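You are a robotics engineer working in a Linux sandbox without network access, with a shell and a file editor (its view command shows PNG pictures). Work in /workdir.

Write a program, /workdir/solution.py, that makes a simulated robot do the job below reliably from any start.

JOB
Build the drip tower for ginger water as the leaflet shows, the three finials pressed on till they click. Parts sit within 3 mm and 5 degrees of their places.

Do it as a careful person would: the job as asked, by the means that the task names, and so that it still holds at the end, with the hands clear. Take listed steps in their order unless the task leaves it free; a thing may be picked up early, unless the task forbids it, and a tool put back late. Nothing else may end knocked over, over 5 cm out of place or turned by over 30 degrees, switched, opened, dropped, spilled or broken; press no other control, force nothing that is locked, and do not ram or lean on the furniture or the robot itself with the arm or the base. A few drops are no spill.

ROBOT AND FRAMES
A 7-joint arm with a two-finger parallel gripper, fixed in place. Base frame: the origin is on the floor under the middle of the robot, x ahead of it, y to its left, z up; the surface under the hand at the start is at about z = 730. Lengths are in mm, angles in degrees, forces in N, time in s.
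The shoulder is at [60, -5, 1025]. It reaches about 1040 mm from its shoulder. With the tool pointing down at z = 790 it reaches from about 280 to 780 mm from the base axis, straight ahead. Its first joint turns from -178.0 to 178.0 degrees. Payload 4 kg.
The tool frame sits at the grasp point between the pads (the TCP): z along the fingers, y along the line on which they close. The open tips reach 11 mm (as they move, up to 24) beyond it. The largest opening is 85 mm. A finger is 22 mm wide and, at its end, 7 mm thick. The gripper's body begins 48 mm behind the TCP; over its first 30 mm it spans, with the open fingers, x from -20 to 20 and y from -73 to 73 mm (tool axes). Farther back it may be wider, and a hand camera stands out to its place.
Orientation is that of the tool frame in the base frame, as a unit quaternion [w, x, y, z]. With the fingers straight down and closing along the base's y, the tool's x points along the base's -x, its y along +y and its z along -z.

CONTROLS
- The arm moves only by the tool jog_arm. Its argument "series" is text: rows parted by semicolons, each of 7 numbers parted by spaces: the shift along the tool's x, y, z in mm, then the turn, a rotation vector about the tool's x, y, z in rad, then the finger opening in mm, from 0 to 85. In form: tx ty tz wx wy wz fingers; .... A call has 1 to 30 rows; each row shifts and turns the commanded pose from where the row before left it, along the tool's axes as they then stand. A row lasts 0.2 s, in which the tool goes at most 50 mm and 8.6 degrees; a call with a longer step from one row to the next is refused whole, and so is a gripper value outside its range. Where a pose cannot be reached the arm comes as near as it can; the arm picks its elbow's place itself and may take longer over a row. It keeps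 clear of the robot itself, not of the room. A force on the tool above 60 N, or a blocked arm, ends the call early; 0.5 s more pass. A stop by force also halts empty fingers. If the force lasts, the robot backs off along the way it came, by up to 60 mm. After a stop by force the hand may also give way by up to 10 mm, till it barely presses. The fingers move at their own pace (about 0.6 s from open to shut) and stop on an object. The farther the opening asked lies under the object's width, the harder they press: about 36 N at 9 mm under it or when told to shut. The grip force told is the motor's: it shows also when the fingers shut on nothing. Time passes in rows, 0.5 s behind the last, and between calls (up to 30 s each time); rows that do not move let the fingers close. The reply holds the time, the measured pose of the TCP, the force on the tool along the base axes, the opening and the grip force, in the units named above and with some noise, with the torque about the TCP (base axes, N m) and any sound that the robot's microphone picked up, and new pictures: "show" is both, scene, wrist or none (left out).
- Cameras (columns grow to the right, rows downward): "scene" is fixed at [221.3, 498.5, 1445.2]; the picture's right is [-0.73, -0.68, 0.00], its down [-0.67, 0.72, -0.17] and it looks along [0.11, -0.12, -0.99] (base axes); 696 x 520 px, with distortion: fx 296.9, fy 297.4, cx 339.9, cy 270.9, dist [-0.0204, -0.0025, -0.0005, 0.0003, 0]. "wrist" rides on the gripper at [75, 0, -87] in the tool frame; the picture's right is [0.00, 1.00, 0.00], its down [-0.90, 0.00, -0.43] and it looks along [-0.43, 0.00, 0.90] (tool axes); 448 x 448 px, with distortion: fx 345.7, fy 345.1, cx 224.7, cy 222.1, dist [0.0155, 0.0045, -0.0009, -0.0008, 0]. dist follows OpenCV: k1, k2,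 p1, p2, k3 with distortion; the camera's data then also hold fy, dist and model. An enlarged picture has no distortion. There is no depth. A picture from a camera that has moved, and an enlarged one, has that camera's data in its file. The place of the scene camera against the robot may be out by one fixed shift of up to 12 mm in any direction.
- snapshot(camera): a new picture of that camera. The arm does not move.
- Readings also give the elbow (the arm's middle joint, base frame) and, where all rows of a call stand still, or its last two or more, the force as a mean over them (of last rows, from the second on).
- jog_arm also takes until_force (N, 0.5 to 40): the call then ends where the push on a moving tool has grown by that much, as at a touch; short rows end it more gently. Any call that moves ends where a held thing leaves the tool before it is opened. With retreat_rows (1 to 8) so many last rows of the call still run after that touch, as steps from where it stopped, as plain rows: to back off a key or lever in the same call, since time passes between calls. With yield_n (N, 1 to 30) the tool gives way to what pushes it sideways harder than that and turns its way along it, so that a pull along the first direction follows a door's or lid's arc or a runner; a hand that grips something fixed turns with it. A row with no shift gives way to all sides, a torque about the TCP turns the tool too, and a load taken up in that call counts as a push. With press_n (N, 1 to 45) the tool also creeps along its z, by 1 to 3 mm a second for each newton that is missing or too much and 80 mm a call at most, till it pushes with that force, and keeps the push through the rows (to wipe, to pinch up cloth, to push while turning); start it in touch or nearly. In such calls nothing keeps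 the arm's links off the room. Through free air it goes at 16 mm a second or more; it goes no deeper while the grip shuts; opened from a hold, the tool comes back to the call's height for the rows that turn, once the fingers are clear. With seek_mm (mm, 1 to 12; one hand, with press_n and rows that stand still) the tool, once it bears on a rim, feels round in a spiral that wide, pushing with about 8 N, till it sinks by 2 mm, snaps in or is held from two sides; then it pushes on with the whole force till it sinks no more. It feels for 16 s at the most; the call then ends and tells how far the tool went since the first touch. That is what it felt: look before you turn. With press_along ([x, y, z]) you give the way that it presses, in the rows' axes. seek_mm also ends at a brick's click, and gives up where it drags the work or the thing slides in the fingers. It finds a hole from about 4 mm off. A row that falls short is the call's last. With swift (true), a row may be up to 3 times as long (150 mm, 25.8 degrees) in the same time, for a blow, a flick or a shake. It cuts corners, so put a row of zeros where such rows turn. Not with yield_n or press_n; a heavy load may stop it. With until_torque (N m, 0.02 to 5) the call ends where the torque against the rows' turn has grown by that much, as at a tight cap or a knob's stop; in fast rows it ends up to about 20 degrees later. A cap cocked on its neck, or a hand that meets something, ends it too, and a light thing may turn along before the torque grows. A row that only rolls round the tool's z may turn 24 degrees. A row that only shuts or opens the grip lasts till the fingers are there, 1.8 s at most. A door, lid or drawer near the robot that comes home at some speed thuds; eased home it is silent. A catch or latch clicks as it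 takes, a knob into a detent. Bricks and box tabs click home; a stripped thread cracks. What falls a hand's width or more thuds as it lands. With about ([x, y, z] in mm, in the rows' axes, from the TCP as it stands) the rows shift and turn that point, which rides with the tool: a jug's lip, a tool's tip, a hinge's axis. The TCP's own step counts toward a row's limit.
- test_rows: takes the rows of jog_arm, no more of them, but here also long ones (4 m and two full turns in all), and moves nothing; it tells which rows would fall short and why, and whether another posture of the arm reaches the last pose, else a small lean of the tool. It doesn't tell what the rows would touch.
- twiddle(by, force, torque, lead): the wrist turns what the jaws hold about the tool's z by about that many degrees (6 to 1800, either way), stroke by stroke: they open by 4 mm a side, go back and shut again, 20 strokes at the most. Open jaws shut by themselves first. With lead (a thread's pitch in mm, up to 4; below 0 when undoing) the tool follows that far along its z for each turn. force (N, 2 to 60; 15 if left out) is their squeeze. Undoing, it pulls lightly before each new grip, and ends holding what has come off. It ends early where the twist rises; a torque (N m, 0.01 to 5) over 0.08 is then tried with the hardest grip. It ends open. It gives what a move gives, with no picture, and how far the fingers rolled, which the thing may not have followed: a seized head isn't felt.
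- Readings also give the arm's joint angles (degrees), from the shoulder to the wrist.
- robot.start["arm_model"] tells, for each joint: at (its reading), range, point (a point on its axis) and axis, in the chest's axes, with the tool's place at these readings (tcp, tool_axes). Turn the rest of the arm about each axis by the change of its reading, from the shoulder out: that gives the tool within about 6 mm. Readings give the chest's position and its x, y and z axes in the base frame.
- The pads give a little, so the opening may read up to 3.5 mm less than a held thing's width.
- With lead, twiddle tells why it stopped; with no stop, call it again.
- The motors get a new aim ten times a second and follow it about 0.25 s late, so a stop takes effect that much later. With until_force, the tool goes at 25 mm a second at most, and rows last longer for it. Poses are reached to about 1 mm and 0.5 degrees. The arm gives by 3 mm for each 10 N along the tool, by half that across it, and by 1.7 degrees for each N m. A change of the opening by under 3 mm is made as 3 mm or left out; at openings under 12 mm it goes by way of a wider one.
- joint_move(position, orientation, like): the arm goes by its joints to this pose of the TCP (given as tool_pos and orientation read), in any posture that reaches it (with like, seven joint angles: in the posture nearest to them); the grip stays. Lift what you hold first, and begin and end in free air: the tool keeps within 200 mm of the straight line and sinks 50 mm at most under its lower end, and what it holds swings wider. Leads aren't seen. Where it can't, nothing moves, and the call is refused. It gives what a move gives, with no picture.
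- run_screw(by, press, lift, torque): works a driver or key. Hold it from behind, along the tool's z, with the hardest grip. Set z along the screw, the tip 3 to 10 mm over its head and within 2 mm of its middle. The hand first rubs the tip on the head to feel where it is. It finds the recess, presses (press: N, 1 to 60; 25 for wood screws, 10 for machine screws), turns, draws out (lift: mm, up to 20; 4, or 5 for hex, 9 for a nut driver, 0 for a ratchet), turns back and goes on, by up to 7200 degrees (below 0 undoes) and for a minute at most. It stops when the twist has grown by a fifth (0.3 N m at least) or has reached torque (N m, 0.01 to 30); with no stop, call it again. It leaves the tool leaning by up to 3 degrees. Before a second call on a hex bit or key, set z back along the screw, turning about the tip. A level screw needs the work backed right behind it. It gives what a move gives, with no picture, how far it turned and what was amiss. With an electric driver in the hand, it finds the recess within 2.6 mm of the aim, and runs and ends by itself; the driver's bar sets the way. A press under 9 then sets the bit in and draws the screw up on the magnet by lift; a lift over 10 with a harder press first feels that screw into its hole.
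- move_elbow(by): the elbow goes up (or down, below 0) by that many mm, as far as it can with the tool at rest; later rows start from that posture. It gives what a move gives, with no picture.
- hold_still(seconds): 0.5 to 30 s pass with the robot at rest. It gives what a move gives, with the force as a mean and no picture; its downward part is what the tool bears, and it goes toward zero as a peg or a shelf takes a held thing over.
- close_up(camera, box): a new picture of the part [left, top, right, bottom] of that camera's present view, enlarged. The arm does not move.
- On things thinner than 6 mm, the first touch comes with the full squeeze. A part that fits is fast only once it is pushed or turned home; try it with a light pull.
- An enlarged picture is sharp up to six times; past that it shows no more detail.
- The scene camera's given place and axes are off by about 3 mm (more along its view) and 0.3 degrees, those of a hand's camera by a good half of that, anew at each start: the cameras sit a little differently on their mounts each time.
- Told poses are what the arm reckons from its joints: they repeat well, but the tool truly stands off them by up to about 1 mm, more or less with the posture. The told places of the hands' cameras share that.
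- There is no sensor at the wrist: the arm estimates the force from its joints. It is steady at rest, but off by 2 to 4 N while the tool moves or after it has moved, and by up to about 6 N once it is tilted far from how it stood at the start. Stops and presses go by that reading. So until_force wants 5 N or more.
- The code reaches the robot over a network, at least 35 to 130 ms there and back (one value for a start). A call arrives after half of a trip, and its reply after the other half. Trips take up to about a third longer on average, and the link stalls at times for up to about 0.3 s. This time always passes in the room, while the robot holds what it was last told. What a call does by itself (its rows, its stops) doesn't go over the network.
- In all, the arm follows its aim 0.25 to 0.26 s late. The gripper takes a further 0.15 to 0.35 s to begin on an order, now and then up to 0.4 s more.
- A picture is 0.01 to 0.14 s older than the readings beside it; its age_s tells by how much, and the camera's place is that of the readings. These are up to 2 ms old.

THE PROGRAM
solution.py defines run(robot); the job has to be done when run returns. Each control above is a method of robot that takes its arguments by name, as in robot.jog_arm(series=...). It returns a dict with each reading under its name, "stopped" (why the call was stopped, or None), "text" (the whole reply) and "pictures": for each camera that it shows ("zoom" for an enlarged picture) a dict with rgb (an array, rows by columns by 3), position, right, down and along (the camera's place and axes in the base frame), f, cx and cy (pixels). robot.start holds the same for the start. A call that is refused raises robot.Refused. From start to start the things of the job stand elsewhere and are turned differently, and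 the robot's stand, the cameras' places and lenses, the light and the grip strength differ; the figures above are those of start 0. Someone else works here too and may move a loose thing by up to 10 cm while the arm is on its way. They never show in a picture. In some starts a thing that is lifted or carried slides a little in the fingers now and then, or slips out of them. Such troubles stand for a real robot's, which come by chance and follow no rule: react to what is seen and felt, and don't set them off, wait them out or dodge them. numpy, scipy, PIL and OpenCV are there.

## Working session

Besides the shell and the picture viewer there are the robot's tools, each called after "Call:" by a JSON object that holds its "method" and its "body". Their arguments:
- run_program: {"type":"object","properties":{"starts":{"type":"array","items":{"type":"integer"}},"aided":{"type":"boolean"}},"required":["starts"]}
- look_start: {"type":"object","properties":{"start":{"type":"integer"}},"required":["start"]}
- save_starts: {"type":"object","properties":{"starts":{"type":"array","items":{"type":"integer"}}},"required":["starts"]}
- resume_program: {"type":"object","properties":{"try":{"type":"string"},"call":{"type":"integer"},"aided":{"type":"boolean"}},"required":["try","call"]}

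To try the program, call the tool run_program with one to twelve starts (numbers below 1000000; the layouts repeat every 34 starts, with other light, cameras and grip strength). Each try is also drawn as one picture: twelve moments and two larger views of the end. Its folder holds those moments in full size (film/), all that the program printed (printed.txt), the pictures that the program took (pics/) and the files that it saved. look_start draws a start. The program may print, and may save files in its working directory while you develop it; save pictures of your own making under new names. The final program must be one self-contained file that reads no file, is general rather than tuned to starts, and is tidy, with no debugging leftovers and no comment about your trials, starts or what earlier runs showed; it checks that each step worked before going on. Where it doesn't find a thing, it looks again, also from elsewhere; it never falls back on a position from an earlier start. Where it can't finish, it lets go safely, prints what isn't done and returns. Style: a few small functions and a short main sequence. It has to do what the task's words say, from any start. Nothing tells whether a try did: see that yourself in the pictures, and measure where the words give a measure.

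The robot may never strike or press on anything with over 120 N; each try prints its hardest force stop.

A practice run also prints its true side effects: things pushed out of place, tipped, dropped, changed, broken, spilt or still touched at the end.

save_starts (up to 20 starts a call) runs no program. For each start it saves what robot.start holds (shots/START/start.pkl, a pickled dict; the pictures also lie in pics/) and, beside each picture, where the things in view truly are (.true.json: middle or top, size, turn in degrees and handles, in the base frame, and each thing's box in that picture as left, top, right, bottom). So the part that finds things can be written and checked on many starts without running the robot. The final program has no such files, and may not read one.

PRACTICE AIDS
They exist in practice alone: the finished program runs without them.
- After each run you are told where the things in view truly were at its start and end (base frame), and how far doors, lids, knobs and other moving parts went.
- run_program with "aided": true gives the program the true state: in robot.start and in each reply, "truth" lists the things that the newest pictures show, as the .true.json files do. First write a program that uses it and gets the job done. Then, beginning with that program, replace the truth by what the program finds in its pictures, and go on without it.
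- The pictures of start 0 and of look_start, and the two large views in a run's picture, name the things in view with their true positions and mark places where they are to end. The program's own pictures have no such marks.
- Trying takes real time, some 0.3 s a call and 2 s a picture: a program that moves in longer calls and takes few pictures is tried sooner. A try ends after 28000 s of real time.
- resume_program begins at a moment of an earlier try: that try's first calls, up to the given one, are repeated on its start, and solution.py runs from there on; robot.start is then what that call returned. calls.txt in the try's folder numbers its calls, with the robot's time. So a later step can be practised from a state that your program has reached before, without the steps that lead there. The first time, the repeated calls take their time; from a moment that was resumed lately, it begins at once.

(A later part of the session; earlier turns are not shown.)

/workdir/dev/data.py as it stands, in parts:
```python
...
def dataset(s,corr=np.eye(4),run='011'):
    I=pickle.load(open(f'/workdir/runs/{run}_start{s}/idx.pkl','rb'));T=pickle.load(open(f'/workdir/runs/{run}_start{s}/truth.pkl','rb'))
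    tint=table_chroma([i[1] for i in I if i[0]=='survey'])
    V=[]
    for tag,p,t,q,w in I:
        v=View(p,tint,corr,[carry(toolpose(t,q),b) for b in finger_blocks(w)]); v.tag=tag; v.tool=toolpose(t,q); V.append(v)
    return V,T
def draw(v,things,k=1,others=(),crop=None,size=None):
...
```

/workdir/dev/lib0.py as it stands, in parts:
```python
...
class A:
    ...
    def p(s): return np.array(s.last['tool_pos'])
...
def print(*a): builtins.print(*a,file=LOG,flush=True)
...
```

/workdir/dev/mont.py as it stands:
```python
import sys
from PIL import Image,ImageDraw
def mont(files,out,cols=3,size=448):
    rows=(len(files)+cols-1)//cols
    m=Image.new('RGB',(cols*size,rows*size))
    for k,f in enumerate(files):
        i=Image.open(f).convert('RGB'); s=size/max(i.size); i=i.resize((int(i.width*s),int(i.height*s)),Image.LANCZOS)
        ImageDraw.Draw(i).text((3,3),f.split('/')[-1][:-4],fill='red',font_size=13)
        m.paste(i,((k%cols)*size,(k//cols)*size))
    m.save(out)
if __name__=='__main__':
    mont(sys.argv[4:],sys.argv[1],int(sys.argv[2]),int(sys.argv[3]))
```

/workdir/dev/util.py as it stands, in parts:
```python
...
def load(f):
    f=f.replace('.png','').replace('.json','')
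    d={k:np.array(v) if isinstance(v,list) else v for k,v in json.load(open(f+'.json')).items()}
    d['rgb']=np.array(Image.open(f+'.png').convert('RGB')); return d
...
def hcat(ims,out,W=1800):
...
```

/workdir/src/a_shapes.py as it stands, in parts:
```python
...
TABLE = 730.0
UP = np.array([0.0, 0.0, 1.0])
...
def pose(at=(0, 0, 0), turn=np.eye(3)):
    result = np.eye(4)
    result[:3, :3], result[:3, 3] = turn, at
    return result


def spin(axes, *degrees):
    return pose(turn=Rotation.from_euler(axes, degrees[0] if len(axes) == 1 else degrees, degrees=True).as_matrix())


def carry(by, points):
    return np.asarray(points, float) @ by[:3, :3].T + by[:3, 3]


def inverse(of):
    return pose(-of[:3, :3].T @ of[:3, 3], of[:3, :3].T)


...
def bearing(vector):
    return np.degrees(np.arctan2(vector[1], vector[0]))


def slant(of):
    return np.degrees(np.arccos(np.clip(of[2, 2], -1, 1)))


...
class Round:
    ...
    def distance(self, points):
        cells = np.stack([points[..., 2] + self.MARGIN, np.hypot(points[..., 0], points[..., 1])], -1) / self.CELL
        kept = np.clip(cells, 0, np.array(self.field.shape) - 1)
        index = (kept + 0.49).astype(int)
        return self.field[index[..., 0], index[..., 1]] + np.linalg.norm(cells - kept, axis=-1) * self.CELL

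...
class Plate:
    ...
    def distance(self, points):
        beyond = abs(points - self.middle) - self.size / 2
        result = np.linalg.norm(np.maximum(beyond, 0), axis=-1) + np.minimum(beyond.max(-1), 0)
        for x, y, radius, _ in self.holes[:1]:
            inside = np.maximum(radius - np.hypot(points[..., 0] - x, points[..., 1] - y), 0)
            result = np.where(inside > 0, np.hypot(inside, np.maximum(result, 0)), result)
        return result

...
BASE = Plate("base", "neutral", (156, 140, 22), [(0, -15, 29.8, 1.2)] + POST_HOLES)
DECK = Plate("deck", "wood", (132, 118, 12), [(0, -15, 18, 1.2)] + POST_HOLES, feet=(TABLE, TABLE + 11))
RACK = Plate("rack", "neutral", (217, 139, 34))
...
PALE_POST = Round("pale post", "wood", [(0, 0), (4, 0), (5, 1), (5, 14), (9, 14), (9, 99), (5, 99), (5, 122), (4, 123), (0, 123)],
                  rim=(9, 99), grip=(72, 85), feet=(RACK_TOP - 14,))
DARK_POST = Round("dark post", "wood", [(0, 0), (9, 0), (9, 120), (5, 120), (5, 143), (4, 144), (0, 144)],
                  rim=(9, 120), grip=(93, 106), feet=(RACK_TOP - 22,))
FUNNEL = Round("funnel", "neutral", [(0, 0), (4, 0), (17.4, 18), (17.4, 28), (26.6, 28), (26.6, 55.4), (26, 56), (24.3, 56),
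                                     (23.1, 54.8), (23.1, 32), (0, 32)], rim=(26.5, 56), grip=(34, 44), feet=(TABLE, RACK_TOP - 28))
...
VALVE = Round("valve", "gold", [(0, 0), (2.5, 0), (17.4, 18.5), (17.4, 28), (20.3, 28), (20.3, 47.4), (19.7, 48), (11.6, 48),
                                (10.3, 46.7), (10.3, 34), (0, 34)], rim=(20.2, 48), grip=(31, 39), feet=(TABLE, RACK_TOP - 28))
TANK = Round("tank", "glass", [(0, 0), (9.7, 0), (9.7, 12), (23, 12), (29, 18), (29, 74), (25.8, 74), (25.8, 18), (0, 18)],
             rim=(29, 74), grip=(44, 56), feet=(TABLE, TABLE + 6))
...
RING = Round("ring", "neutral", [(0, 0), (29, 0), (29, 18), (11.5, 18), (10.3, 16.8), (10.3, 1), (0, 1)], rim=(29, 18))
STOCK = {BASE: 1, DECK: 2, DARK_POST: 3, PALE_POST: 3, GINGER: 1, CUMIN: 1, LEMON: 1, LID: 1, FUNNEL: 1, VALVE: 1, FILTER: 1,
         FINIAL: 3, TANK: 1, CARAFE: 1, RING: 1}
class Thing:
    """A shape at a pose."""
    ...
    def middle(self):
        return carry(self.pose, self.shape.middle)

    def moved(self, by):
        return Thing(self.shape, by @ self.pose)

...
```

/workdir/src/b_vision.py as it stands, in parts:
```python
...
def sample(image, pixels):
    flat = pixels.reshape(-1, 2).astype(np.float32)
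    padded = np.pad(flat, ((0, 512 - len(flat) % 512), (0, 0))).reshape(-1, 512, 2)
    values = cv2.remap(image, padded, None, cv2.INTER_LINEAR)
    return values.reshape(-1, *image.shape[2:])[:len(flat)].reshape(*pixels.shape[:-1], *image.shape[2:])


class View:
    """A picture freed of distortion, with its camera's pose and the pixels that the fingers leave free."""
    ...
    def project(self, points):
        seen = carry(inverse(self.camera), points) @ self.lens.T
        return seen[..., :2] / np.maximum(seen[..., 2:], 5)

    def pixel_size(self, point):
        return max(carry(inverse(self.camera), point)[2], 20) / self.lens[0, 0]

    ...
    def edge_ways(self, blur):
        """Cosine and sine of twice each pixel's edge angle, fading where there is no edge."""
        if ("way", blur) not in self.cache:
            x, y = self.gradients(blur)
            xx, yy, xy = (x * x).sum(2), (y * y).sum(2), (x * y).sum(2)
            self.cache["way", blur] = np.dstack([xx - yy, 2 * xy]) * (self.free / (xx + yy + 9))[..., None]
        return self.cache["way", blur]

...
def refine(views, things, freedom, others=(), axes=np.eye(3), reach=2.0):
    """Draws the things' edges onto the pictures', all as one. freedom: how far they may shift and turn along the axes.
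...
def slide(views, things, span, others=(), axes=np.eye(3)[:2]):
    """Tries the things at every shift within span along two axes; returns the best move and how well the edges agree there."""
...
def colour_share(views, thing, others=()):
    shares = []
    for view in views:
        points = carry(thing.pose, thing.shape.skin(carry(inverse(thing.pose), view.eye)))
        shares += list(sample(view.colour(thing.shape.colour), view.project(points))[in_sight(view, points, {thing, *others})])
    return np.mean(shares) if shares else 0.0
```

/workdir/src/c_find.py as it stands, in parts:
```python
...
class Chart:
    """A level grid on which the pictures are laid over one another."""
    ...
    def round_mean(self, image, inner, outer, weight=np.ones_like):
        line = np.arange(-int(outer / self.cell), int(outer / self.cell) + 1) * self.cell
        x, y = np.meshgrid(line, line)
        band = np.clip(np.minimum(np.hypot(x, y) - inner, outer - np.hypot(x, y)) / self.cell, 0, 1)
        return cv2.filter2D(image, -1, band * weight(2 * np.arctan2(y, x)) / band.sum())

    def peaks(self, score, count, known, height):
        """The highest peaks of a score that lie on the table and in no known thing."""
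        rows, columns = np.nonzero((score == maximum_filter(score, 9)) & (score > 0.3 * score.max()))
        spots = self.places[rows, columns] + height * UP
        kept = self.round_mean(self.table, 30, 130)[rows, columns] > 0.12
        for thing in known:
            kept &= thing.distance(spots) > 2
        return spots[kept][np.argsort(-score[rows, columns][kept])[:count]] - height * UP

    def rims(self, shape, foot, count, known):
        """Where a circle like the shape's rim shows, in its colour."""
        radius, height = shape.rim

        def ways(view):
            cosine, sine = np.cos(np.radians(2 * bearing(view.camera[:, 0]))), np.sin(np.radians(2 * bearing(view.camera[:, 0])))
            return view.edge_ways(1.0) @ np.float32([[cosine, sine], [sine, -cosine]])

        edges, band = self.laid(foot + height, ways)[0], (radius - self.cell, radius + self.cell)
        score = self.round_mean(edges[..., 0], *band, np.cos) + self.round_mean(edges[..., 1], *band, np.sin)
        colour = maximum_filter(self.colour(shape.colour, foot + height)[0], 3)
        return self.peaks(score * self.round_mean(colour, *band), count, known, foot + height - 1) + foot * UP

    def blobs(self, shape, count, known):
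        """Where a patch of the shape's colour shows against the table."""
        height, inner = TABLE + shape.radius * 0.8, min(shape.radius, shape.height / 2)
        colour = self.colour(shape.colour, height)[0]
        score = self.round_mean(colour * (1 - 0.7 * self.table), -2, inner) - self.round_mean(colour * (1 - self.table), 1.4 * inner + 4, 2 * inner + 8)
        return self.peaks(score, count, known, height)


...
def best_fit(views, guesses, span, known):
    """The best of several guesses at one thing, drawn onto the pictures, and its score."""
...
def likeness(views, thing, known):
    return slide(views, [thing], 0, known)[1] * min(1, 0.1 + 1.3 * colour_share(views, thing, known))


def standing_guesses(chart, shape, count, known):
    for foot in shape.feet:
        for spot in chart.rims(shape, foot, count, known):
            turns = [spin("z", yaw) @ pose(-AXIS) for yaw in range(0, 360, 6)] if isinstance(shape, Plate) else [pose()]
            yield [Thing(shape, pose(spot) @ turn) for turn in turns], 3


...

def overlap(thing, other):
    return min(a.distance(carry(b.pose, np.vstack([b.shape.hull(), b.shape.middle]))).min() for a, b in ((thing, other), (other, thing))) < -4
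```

View /workdir/v/a.png

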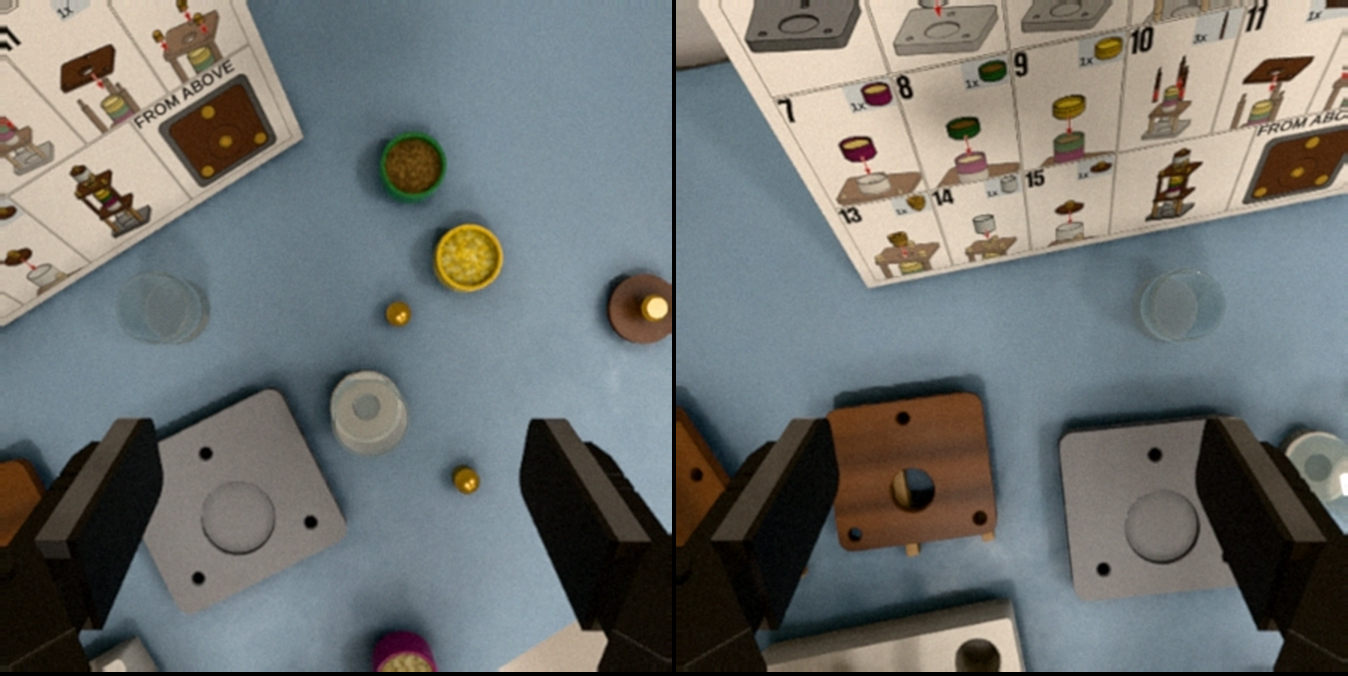

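```bash
cd /workdir; python3 - <<'E'
s=open('/workdir/src/c_find.py').read()
s=s[:s.index('def overlap(')]+'''def overlap(thing, other):
    """Whether two things would take up the same room."""
    shapes = {thing.shape, other.shape}
    nested = shapes == {TANK, RING} or (RACK in shapes and shapes & {PALE_POST, DARK_POST, FUNNEL, VALVE})
    return not nested and (thing.covers(other.middle, other.shape.radius * 0.2) or other.covers(thing.middle, thing.shape.radius * 0.2))
'''
s=s.replace("def peaks(self, score, count, known, height):","def peaks(self, score, count, shape, known):")
s=s.replace('''        spots = self.places[rows, columns] + height * UP
        kept = self.round_mean(self.table, 30, 130)[rows, columns] > 0.12
        for thing in known:
            kept &= thing.distance(spots) > 2
        return spots[kept][np.argsort(-score[rows, columns][kept])[:count]] - height * UP
''','''        on_table = self.round_mean(self.table, 30, 130)[rows, columns] > 0.12
        spots = self.places[rows, columns][on_table][np.argsort(-score[rows, columns][on_table])]
        return [spot for spot in spots[:60] if not any(overlap(Thing(shape, pose(spot + TABLE * UP)), thing) for thing in known)][:count]
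''')
s=s.replace("count, known, foot + height - 1) + foot * UP","count, shape, known)").replace("return self.peaks(score, count, known, height)","return self.peaks(score, count, shape, known)")
s=s.replace("yield [Thing(shape, pose(spot) @ turn) for turn in turns], 3","yield [Thing(shape, pose(spot + foot * UP) @ turn) for turn in turns], 3")
s=s.replace("return slide(views, [thing], 0, known)[1] * min(1, 0.1 + 1.3 * colour_share(views, thing, known))","return refine(views, [thing], [0.01] * 6, known, reach=1)[1] * min(1, 0.1 + 1.3 * colour_share(views, thing, known))")
open('/workdir/src/c_find.py','w').write(s)
s=open('/workdir/src/a_shapes.py').read()
s+='''

    def covers(self, point, margin):
        """Whether the point lies in the thing's bulk, or over or under it."""
        heights = np.linspace(TABLE, TABLE + 150, 31)
        local = carry(inverse(self.pose), np.c_[np.tile(point[:2], (31, 1)), heights]) - self.shape.middle
        if isinstance(self.shape, Plate):
            return (abs(local) < self.shape.size / 2 + [margin, margin, 3]).all(1).any()
        return ((np.hypot(*local.T[:2]) < self.shape.radius + margin) & (abs(local[:, 2]) < self.shape.height / 2 + 3)).any()
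'''.replace('\n\n','\n',1)
open('/workdir/src/a_shapes.py','w').write(s)
E
cat > dev/t4.py <<'E'
from data import *
np.set_printoptions(precision=1,suppress=True,linewidth=170)
for s in map(int,sys.argv[1:]):
    V,T=dataset(s); S=[v for v in V if v.tag=='survey']
    t0=time.time()
    ch=Chart(S,(600,150),700); known=[]; out=[]
    for group,gs in (([BASE,DECK],standing_guesses),(list(STOCK)[2:],standing_guesses),(list(STOCK)[2:],lying_guesses)):
        want=[sh for sh in group if sum(t.shape is sh for t in known)<STOCK[sh]]
        F=sorted((best_fit(S,g,sp,known) for sh in want for g,sp in gs(ch,sh,STOCK[sh]+3,known)),key=lambda e:-e[0])
        for sc,th in F:
            ov=[o for o in known if overlap(th,o)]
            ok=not ov and sum(t.shape is th.shape for t in known)<STOCK[th.shape] and sc>0.45
            if ok: known.append(th); th.sc=sc; th.riv=[]
            elif ov and ov[0].shape is not th.shape: ov[0].riv.append('%s %.2f'%(th.shape.name[:6],sc))
            elif not ov and sc>.3: out.append('%s %.2f %s'%(th.shape.name,sc,th.middle.round()))
    print('==',s,'%.0fs'%(time.time()-t0),[sh.name for sh in STOCK if sum(t.shape is sh for t in known)<STOCK[sh]],'rejected:',out[:6])
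    for th in known:
        d=min([(np.linalg.norm(th.middle-t['centre']),t['name']) for t in T])
        print('  %-8s %.2f'%(th.shape.name[:8],th.sc),'(%s %.0f)'%(d[1][:9],d[0]) if d[0]<25 else th.middle.round(),'z%.0f t%.0f'%(th.pose[2,3],slant(th.pose)),th.riv[:2])
E
cd dev; python3 t4.py 16 19
```

```text
== 16 24s [] rejected: ['tank 0.34 [637. 123. 767.]']
  deck     0.68 (tower dec 3) z738 t7 []
  deck     0.66 (tower dec 2) z742 t1 []
  base     0.60 (tower bas 2) z730 t0 []
  finial   0.84 [381. 118. 741.] z730 t0 []
  finial   0.72 [720. 113. 741.] z730 t0 []
  finial   0.67 [595.  26. 741.] z730 t0 []
  funnel   0.66 (drip funn 7) z736 t0 ['carafe 0.49', 'ring 0.48']
  ginger b 0.62 (ginger ba 1) z730 t0 ['valve 0.28', 'valve 0.28']
  pale pos 0.62 (pale post 2) z750 t0 ['dark p 0.52']
  valve    0.59 (drip valv 1) z730 t0 []
  pale pos 0.57 (pale post 3) z750 t0 ['dark p 0.42']
  lemon pe 0.56 (lemon pee 1) z730 t0 ['finial 0.36', 'valve 0.31']
  pale pos 0.54 (pale post 2) z750 t0 []
  dark pos 0.54 (dark post 2) z742 t0 []
  cumin ba 0.53 (cumin bas 1) z730 t0 ['valve 0.38', 'valve 0.31']
  filter d 0.52 (filter di 3) z730 t0 []
  dark pos 0.51 (dark post 2) z742 t0 []
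  lid      0.50 [770. -88. 744.] z730 t0 ['finial 0.46', 'tank 0.33']
  dark pos 0.50 (dark post 2) z742 t0 ['pale p 0.48']
  ring     0.49 [637. 123. 739.] z730 t0 []
  tank     0.51 [ 842. -436.  759.] z759 t90 ['carafe 0.50']
  carafe   0.47 [ 36. 333. 760.] z762 t93 ['tank 0.36']
== 19 29s ['dark post', 'tank', 'carafe'] rejected: ['tank 0.34 [769. 146. 773.]', 'ring 0.31 [434. 181. 739.]', 'funnel 0.42 [725. 660. 756.]', 'carafe 0.39 [933. 353. 760.]', 'carafe 0.35 [-15. 550. 758.]', 'carafe 0.31 [291. 859. 758.]']
  deck     0.77 (tower dec 5) z736 t7 []
  deck     0.68 (tower dec 4) z729 t1 ['dark p 0.22']
  base     0.63 (tower bas 4) z730 t0 []
  finial   0.82 [ 767. -112.  741.] z730 t0 []
  lid      0.71 [ 938. -103.  744.] z730 t0 ['finial 0.40', 'carafe 0.28']
  finial   0.66 [743.  -7. 741.] z730 t0 []
  filter d 0.66 (filter di 5) z730 t0 []
  finial   0.63 [789. -71. 741.] z730 t0 []
  ginger b 0.61 (ginger ba 5) z730 t0 ['valve 0.28', 'valve 0.26']
  ring     0.59 [782. 142. 739.] z730 t0 ['funnel 0.44', 'carafe 0.27']
  lemon pe 0.58 (lemon pee 5) z730 t0 ['valve 0.32', 'finial 0.31']
  dark pos 0.57 (dark post 3) z742 t0 []
  pale pos 0.54 (pale post 4) z750 t0 []
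  pale pos 0.54 (pale post 4) z750 t0 ['dark p 0.38']
  pale pos 0.54 (pale post 4) z750 t0 []
  cumin ba 0.52 (cumin bas 5) z730 t0 ['valve 0.45', 'valve 0.42']
  funnel   0.59 (drip funn 6) z730 t51 ['tank 0.24', 'carafe 0.20']
  valve    0.49 (drip valv 4) z739 t72 []
```

```bash
cd /workdir; cat > src/c_find.py <<'E'


# ---------------------------------------------------------------- finding things

class Chart:
    """A level grid on which the pictures are laid over one another."""

    def __init__(self, views, middle, span, cell=2.0):
        line = np.arange(-span, span + 1, cell)
        self.views, self.cell = views, cell
        self.places = np.stack(np.meshgrid(middle[0] + line, middle[1] + line, 0), -1)[:, :, 0]

    def laid(self, height, layer):
        """The mean over the pictures of a layer, as it shows at this height."""
        total, count = 0, 0
        for view in self.views:
            plane = view.lens @ inverse(view.camera)[:3] @ np.c_[np.eye(4, 2) * self.cell, [*self.places[0, 0, :2], height, 1]]
            values, free = (cv2.warpPerspective(image, plane, self.places.shape[1::-1], flags=cv2.INTER_LINEAR | cv2.WARP_INVERSE_MAP)
                            for image in (layer(view), view.free))
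            total, count = total + np.atleast_3d(values), count + free
        return np.squeeze(total / np.maximum(count, 1)[..., None])

    def colour(self, name, height):
        return self.laid(height, lambda view: view.colour(name))

    def round_mean(self, image, inner, outer, weight=np.ones_like):
        line = np.arange(-int(outer / self.cell), int(outer / self.cell) + 1) * self.cell
        x, y = np.meshgrid(line, line)
        band = np.clip(np.minimum(np.hypot(x, y) - inner, outer - np.hypot(x, y)) / self.cell, 0, 1)
        return cv2.filter2D(image, -1, band * weight(2 * np.arctan2(y, x)) / band.sum())

    def peaks(self, score):
        rows, columns = np.nonzero((score == maximum_filter(score, 9)) & (score > 0.1))
        return self.places[rows, columns][np.argsort(-score[rows, columns])]

    def rims(self, shape, foot):
        """Where a circle like the shape's rim shows in its colour, the likeliest place first."""
        radius, height = shape.rim

        def ways(view):
            turn = np.radians(2 * bearing(view.camera[:, 0]))
            return view.edge_ways(1.0) @ np.float32([[np.cos(turn), np.sin(turn)], [np.sin(turn), -np.cos(turn)]])

        edges, band = self.laid(foot + height, ways), (radius - self.cell, radius + self.cell)
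        score = self.round_mean(edges[..., 0], *band, np.cos) + self.round_mean(edges[..., 1], *band, np.sin)
        return self.peaks(score * self.round_mean(maximum_filter(self.colour(shape.colour, foot + height), 3), *band))

    def blobs(self, shape):
        """Where a patch of the shape's size and colour shows against the table, the likeliest place first."""
        height, size = TABLE + shape.radius * 0.8, min(shape.radius, shape.height / 2)
        colour = self.colour(shape.colour, height) * (1 - 0.7 * self.colour("table", height))
        return self.peaks(self.round_mean(colour, -2, size) - self.round_mean(colour, 1.4 * size + 4, 2 * size + 8))

    def table_outline(self):
        _, labels, stats, _ = cv2.connectedComponentsWithStats(cv2.erode(np.uint8(self.colour("table", TABLE) > 0.6), np.ones((3, 3))))
        return cv2.convexHull(np.float32(self.places[labels == 1 + stats[1:, -1].argmax()][:, :2]))

    def leaflet(self):
        """The leaflet leans back from a long straight foot that has table before it and at both ends."""
        table, best = 2 * self.colour("table", TABLE) - 1, []
        line = np.arange(-260, 261, self.cell)
        for yaw in range(-130, 50, 2):
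            x, y, _ = np.moveaxis(carry(spin("z", -yaw), np.stack(np.meshgrid(line, line, 0), -1)[:, :, 0]), -1, 0)
            around = (abs(x) < 250) & (y > -30) & (y < 30) & ((y < 0) | (abs(x) > 215))
            sheet = (abs(x) < 205) & (y > 0) & (y < 60)
            score = cv2.filter2D(table, -1, around * (1 + 4 * (y > 0)) / around.sum() - sheet / sheet.sum())
            best.append((score.max(), yaw, self.places.reshape(-1, 3)[score.argmax()]))
        _, yaw, foot = max(best, key=lambda entry: entry[0])
        return Thing(LEAFLET, pose(foot + TABLE * UP) @ spin("xz", 60, yaw) @ pose([0, LEAFLET.size[1] / 2, -LEAFLET.height]))


def best_views(views, point, count=4):
    showing = [view for view in views if sample(view.free, view.project(point + 12 * np.eye(3))).min() > 0.99]
    return sorted(showing, key=lambda view: view.pixel_size(point) * np.linalg.norm(view.eye - point))[:count]


def freedom_of(thing):
    """How far from a first guess a thing at rest may be, along and about the base axes."""
    if thing.shape is DECK:
        return [4, 4, 4, 4, 4, 4]
    if isinstance(thing.shape, Plate):
        return [4, 4, 0.01, 0.01, 0.01, 3]
    return [3, 3, 0.01, 0.01, 0.01, 0.01] if slant(thing.pose) < 15 else [3, 3, 0.7, 1.5, 1.5, 8]


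def likeness(views, thing, known):
    """How well the pictures bear out the thing's edges and colour, from 0 to 1."""
    edges = np.mean([refine([view], [thing], [0.3, 0.3, 0.01, 0.01, 0.01, 0.01], known, reach=1)[1] for view in views])
    return edges * min(1, 0.1 + 1.3 * colour_share(views, thing, known))


def best_fit(views, guesses, span, known):
    """The best of several guesses at one thing, drawn onto the pictures, and its likeness."""
    views = best_views(views, guesses[0].middle)
    if not views:
        return 0.0, guesses[0]
    move, _, thing = max(((*slide(views, [guess], span, known), guess) for guess in guesses), key=lambda entry: entry[1])
    thing = thing.moved(move)
    for reach in (4, 2):
        thing = thing.moved(refine(views, [thing], freedom_of(thing), known, reach=reach)[0])
    return likeness(views, thing, known), thing


def overlap(thing, other):
    """Whether two things would take up the same room."""
    shapes = {thing.shape, other.shape}
    nested = shapes == {TANK, RING} or (RACK in shapes and shapes & {PALE_POST, DARK_POST, FUNNEL, VALVE})
    return not nested and (thing.covers(other.middle, other.shape.radius * 0.2) or other.covers(thing.middle, thing.shape.radius * 0.2))
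E
cat > dev/t4.py <<'E'
from data import *
np.set_printoptions(precision=1,suppress=True,linewidth=170)
def guesses(ch,shape,lying,known,table):
    def vacant(spots): return [p for p in spots[:150] if cv2.pointPolygonTest(table,np.float32(p[:2]),False)>0 and not any(overlap(Thing(shape,pose(p+TABLE*UP)),t) for t in known)][:STOCK[shape]+3]
    if lying:
        for spot in vacant(ch.blobs(shape)): yield [Thing(shape, pose(spot) @ spin("z", yaw) @ rest) for rest in shape.lying() for yaw in range(0, 360, 15)], 14
    else:
        for foot in shape.feet:
            for spot in vacant(ch.rims(shape,foot)):
                turns = [spin("z", yaw) @ pose(-AXIS) for yaw in range(0, 360, 6)] if isinstance(shape, Plate) else [pose()]
                yield [Thing(shape, pose(spot+foot*UP) @ turn) for turn in turns], 3
for s in map(int,sys.argv[1:]):
    V,T=dataset(s,pickle.load(open(f'corr{s}.pkl','rb'))); S=[v for v in V if v.tag=='survey']
    t0=time.time()
    c4=Chart(S,(600,150),800,4); table=c4.table_outline(); known=[c4.leaflet()]; known[0].sc=0;known[0].riv=[]
    ch=Chart(S,(600,150),700);  out=[]
    L=list(STOCK)
    for group,lying in (([BASE,DECK],0),([x for x in L[2:] if x.colour!='glass'],0),([TANK,CARAFE],0),(L[2:],1)):
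        want=[sh for sh in group if sum(t.shape is sh for t in known)<STOCK[sh]]
        F=sorted((best_fit(S,g,sp,known) for sh in want for g,sp in guesses(ch,sh,lying,known,table)),key=lambda e:-e[0])
        for sc,th in F:
            ov=[o for o in known if overlap(th,o)]
            ok=not ov and sum(t.shape is th.shape for t in known)<STOCK[th.shape] and sc>(0.45 if th.shape.colour!='glass' else .25)
            if ok: known.append(th); th.sc=sc; th.riv=[]
            elif ov and ov[0].shape is not th.shape: ov[0].riv.append('%s %.2f'%(th.shape.name[:6],sc))
            elif not ov and sc>.22: out.append('%s %.2f %s'%(th.shape.name,sc,th.middle.round()))
    print('==',s,'%.0fs'%(time.time()-t0),[sh.name for sh in STOCK if sum(t.shape is sh for t in known)<STOCK[sh]],'rejected:',out[:6])
    for th in known:
        d=min([(np.linalg.norm(th.middle-t['centre']),t['name']) for t in T])
        print('%s %.2f'%(th.shape.name[:6],th.sc),'(%s %.0f)'%(d[1][:9],d[0]) if d[0]<25 else th.middle.round(),'z%.0f t%.0f'%(th.pose[2,3],slant(th.pose)),*th.riv[:1],end=' | ')
    print()
    hcat([draw(v,known,1.5,known) for v in S if v.colour('table').mean()>.25][:6],f'/workdir/v/a{s}.png',2050)
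E
cd dev; python3 t4.py 16 19 & python3 t4.py 0 1 > log.txt; wait; cat log.txt
```

```text
== 16 25s [] rejected: []
leafle 0.00 [760. 432. 863.] z861 t60 | deck 0.72 (tower dec 1) z739 t7 | deck 0.72 (tower dec 2) z743 t1 | base 0.60 (tower bas 2) z730 t0 | finial 0.85 [382. 120. 741.] z730 t0 | finial 0.73 [721. 115. 741.] z730 t0 | finial 0.70 [597.  28. 741.] z730 t0 | valve 0.63 (drip valv 7) z736 t0 lemon  0.18 | pale p 0.61 (pale post 1) z750 t0 dark p 0.52 | ginger 0.61 (ginger ba 2) z730 t0 valve 0.26 | funnel 0.60 (drip funn 1) z730 t0 ring 0.47 | pale p 0.58 (pale post 2) z750 t0 dark p 0.44 | lemon  0.56 (lemon pee 3) z730 t0 finial 0.35 | pale p 0.56 (pale post 1) z750 t0 | dark p 0.55 (dark post 1) z742 t0 pale p 0.46 | cumin  0.53 (cumin bas 3) z730 t0 valve 0.39 | filter 0.53 (filter di 3) z730 t0 | dark p 0.53 (dark post 0) z742 t0 pale p 0.48 | dark p 0.52 (dark post 1) z742 t0 | lid 0.52 [772. -87. 744.] z730 t0 finial 0.44 | ring 0.50 [639. 125. 739.] z730 t0 | tank 0.36 [639. 125. 767.] z730 t0 | carafe 0.34 (carafe 1) z730 t0 | 
== 19 32s ['dark post'] rejected: ['ring 0.33 [433. 179. 739.]', 'funnel 0.26 [431. 176. 758.]', 'ring 0.23 [411. 253. 739.]', 'tank 0.36 [767. 144. 773.]', 'tank 0.35 [769. 146. 767.]', 'carafe 0.26 [432. 178. 761.]']
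leafle 0.00 [794. 510. 863.] z861 t60 | deck 0.82 (tower dec 2) z731 t0 | deck 0.81 (tower dec 2) z738 t6 | base 0.70 (tower bas 2) z730 t0 | finial 0.83 [ 764. -114.  741.] z730 t0 | finial 0.81 [740.  -9. 741.] z730 t0 | finial 0.75 [787. -72. 741.] z730 t0 | filter 0.72 (filter di 3) z730 t0 | pale p 0.71 (pale post 2) z750 t0 dark p 0.52 | ring 0.69 [780. 141. 739.] z730 t0 funnel 0.23 | lid 0.68 [ 936. -105.  744.] z730 t0 finial 0.40 | pale p 0.66 (pale post 2) z750 t0 | ginger 0.63 (ginger ba 3) z730 t0 valve 0.29 | pale p 0.60 (pale post 1) z750 t0 dark p 0.34 | lemon  0.60 (lemon pee 3) z730 t0 valve 0.35 | dark p 0.58 (dark post 1) z742 t0 | cumin  0.53 (cumin bas 3) z730 t0 valve 0.45 | carafe 0.47 (carafe 4) z730 t0 | tank 0.38 [532.  93. 767.] z730 t0 | funnel 0.65 (drip funn 3) z733 t51 | valve 0.51 (drip valv 1) z740 t71 | 
== 0 33s ['dark post', 'pale post'] rejected: ['dark post 0.42 [176. 564. 814.]', 'ring 0.29 [210. 353. 739.]', 'finial 0.27 [774. 590. 741.]', 'funnel 0.27 [211. 355. 764.]', 'filter disc 0.27 [204. 345. 738.]', 'funnel 0.26 [213. 350. 758.]']
leafle 0.00 [686. 642. 863.] z861 t60 tank 0.24 | deck 0.72 (tower dec 1) z737 t8 | deck 0.71 (tower dec 1) z741 t1 | base 0.64 (tower bas 1) z730 t0 | filter 0.67 (filter di 2) z730 t0 | finial 0.66 [675. 175. 741.] z730 t0 pale p 0.15 | finial 0.64 [638.  27. 741.] z730 t0 | valve 0.63 (drip valv 6) z736 t0 finial 0.28 | pale p 0.62 (pale post 1) z750 t0 funnel 0.13 | ginger 0.62 (ginger ba 2) z730 t0 valve 0.26 | pale p 0.61 (pale post 1) z750 t0 | finial 0.58 [336. 383. 741.] z730 t0 | ring 0.58 [637. 284. 739.] z730 t0 filter 0.20 | lemon  0.55 (lemon pee 2) z730 t0 valve 0.25 | cumin  0.55 (cumin bas 2) z730 t0 valve 0.19 | lid 0.54 [729. 235. 744.] z730 t0 finial 0.42 | dark p 0.48 (dark post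 1) z742 t0 | carafe 0.38 (carafe 1) z730 t0 | tank 0.32 [791. 105. 767.] z730 t0 | funnel 0.57 (drip funn 3) z736 t55 | 
== 1 28s ['dark post', 'pale post'] rejected: ['pale post 0.28 [473. 483. 812.]', 'dark post 0.24 [471. 488. 814.]', 'funnel 0.22 [918. 131. 758.]', 'dark post 0.40 [667. 487. 738.]', 'pale post 0.39 [667. 498. 738.]', 'pale post 0.31 [667. 526. 739.]']
leafle 0.00 [860. 258. 863.] z861 t60 | deck 0.86 (tower dec 1) z742 t1 | deck 0.76 (tower dec 2) z739 t8 pale p 0.04 | base 0.68 (tower bas 1) z730 t0 | finial 0.85 [373. -53. 741.] z730 t0 | finial 0.80 [ 404. -110.  741.] z730 t0 | finial 0.80 [397.  12. 741.] z730 t0 | lid 0.71 [712.  63. 744.] z730 t0 finial 0.32 | funnel 0.68 (drip funn 1) z730 t0 filter 0.26 | valve 0.68 (drip valv 1) z730 t0 finial 0.17 | ring 0.65 [601.  -0. 739.] z730 t0 filter 0.24 | filter 0.63 (filter di 2) z730 t0 | ginger 0.63 (ginger ba 2) z730 t0 valve 0.44 | pale p 0.62 (pale post 1) z750 t0 dark p 0.56 | cumin  0.59 (cumin bas 2) z730 t0 finial 0.29 | lemon  0.59 (lemon pee 2) z730 t0 valve 0.27 | dark p 0.57 (dark post 1) z742 t0 pale p 0.53 | carafe 0.51 (carafe 3) z730 t0 tank 0.39 | tank 0.30 [619.  87. 767.] z730 t0 | 
```

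View /workdir/v/a19.png

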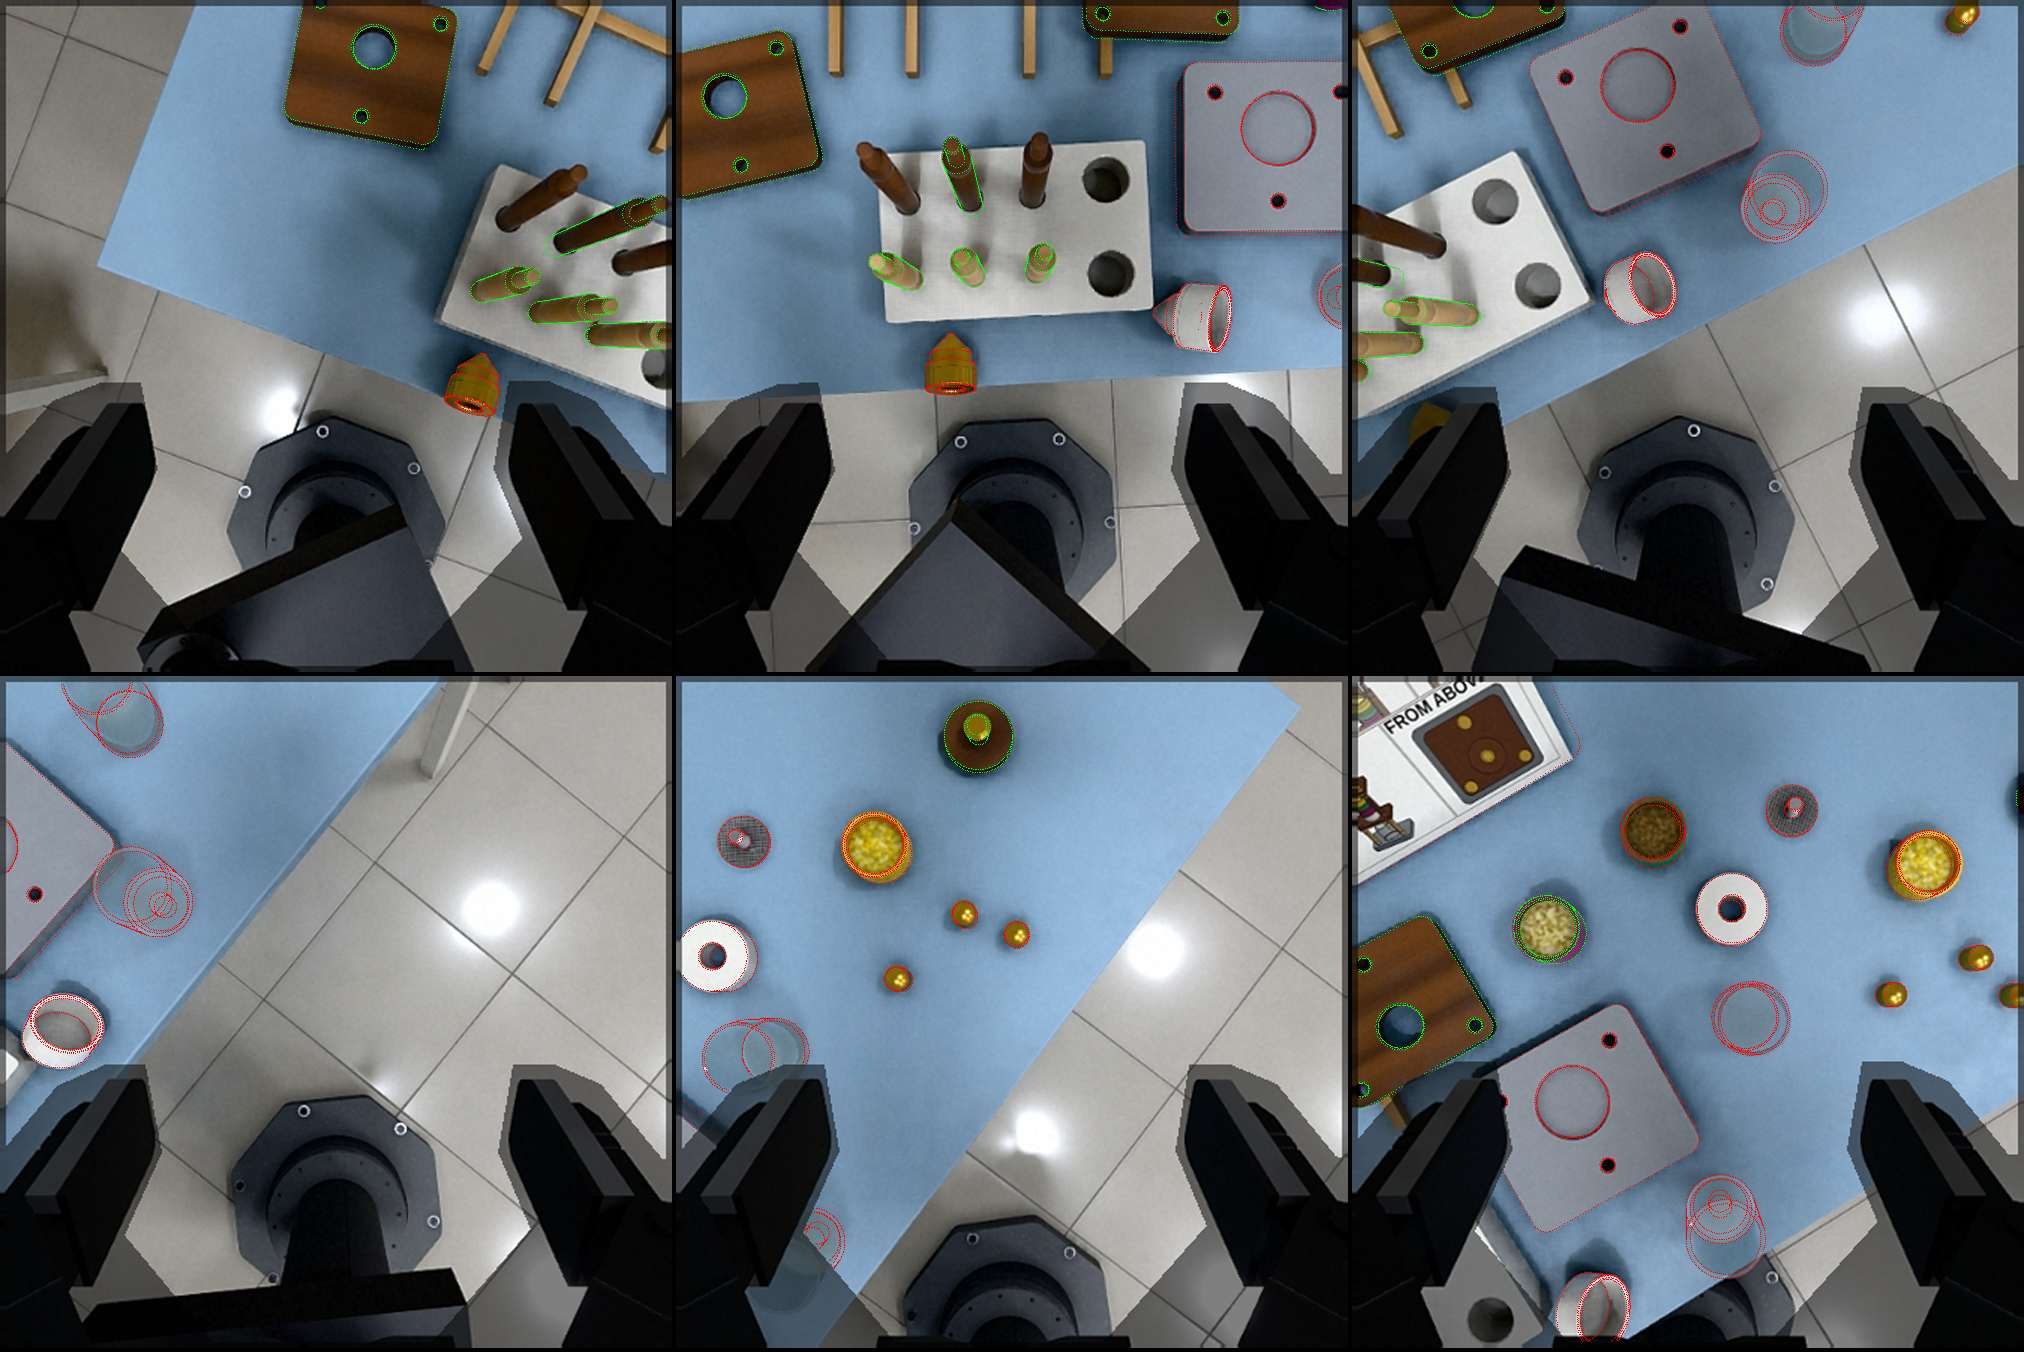

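```bash
cd /workdir; rm -f v/a.png; python3 dev/mont.py v/a.png 8 225 $(ls runs/006_start5/pics/*zoom.png runs/007_start5/pics/*zoom.png); ls runs/006_start5/pics/*zoom.png | wc -l
```

```text
12
```

View /workdir/v/a.png

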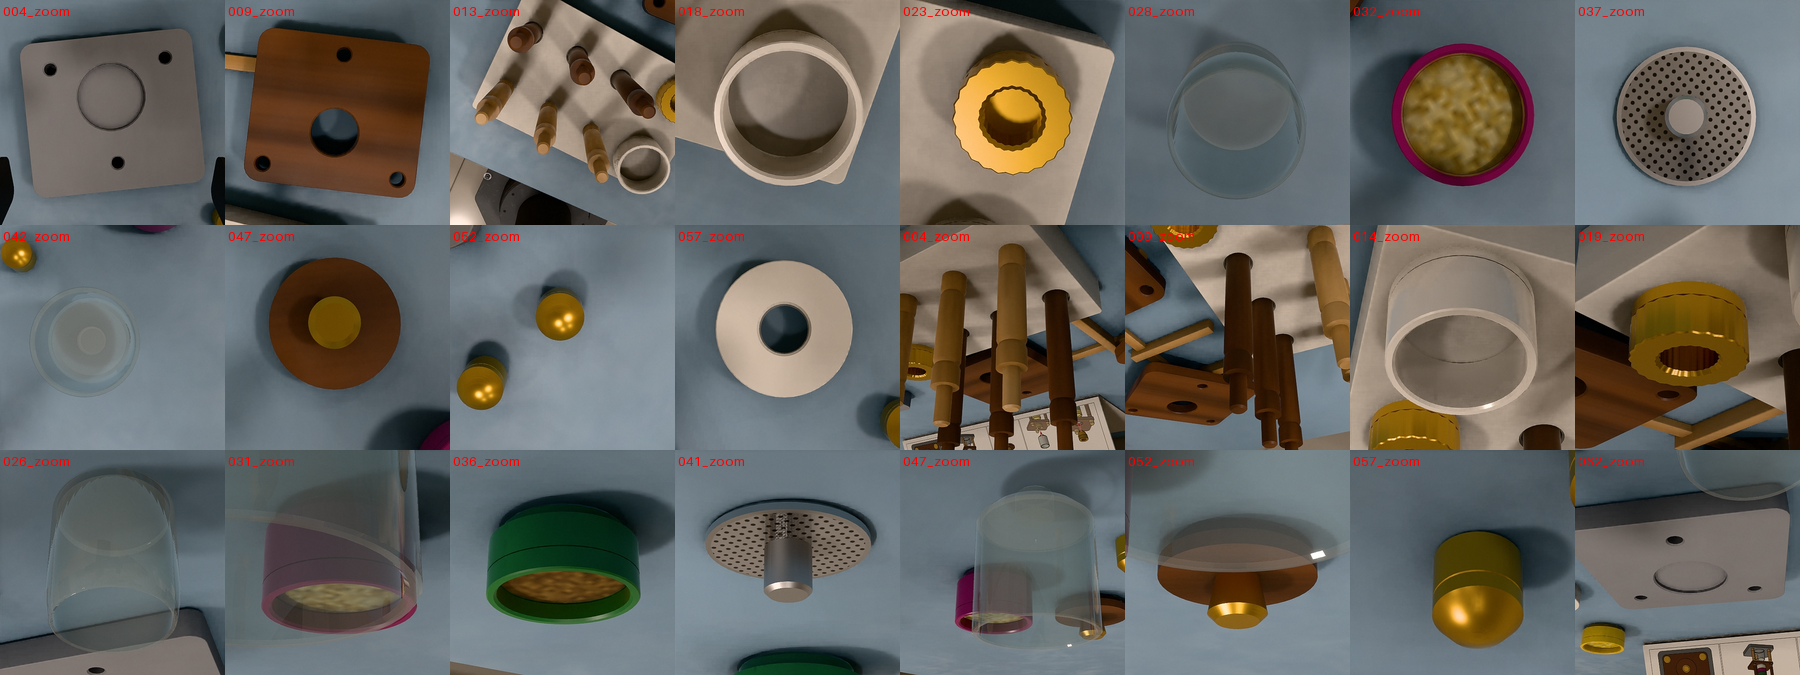

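```bash
cd /workdir/dev; cat > t5.py <<'E'
from data import *
from util import load
np.set_printoptions(precision=1,suppress=True,linewidth=170)
def V(f):
    p=load('/workdir/runs/'+f); return View(p,np.array([-.25,.2]),np.eye(4),[])
def hit(v,z): d=v.camera[:3,2]; return v.eye+d*(z-v.eye[2])/d[2]
ims=[]
for sh,fs,off in ((TANK,['006_start5/pics/042_zoom','007_start5/pics/047_zoom'],0),(LID,['006_start5/pics/047_zoom','007_start5/pics/052_zoom'],0),(FINIAL,['006_start5/pics/052_zoom','007_start5/pics/057_zoom'],0),(CARAFE,['006_start5/pics/028_zoom','007_start5/pics/026_zoom'],0),(RING,['006_start5/pics/057_zoom'],0)):
    th=None
    for f in fs:
        v=V(f)
        if th is None: th=Thing(sh,pose([*hit(v,730+sh.height/2)[:2],730]))
        if sh is FINIAL and f==fs[1]: th=Thing(sh,pose([*hit(v,730+sh.height/2)[:2],730]))
        m,sc=slide([v],[th],14); th=th.moved(m)
        for k in range(2):
            m,su=refine([v],[th],[3,3,3,.01,.01,.01]); th=th.moved(m)
        print(sh.name,th.pose[:3,3],'%.2f %.2f'%(sc,su))
        v.rgb=255*((v.rgb-v.rgb.mean()*.3*(sh.colour=='glass')*2).clip(0)/np.percentile(v.rgb,99.5)*(1+1.2*(sh.colour=='glass')))**.7
        ims.append(draw(v,[th],2,crop=sh.reach*1.1,size=600))
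hcat(ims,'/workdir/v/a.png',1850)
E
rm -f ../v/a.png; python3 t5.py
```

```text
tank [602.2 119.4 727.3] 0.61 0.58
tank [607.  118.8 727.7] 0.41 0.42
lid [764.9 172.8 730.4] 0.90 0.88
lid [763.6 171.9 731.2] 0.64 0.60
finial [511.9 183.6 730.1] 0.92 0.66
finial [668.9 198.6 730. ] 0.00 0.00
carafe [378.8 267.3 727. ] 0.66 0.64
carafe [383.4 268.8 728.3] 0.56 0.55
ring [670.  248.2 732. ] 0.97 0.81
```

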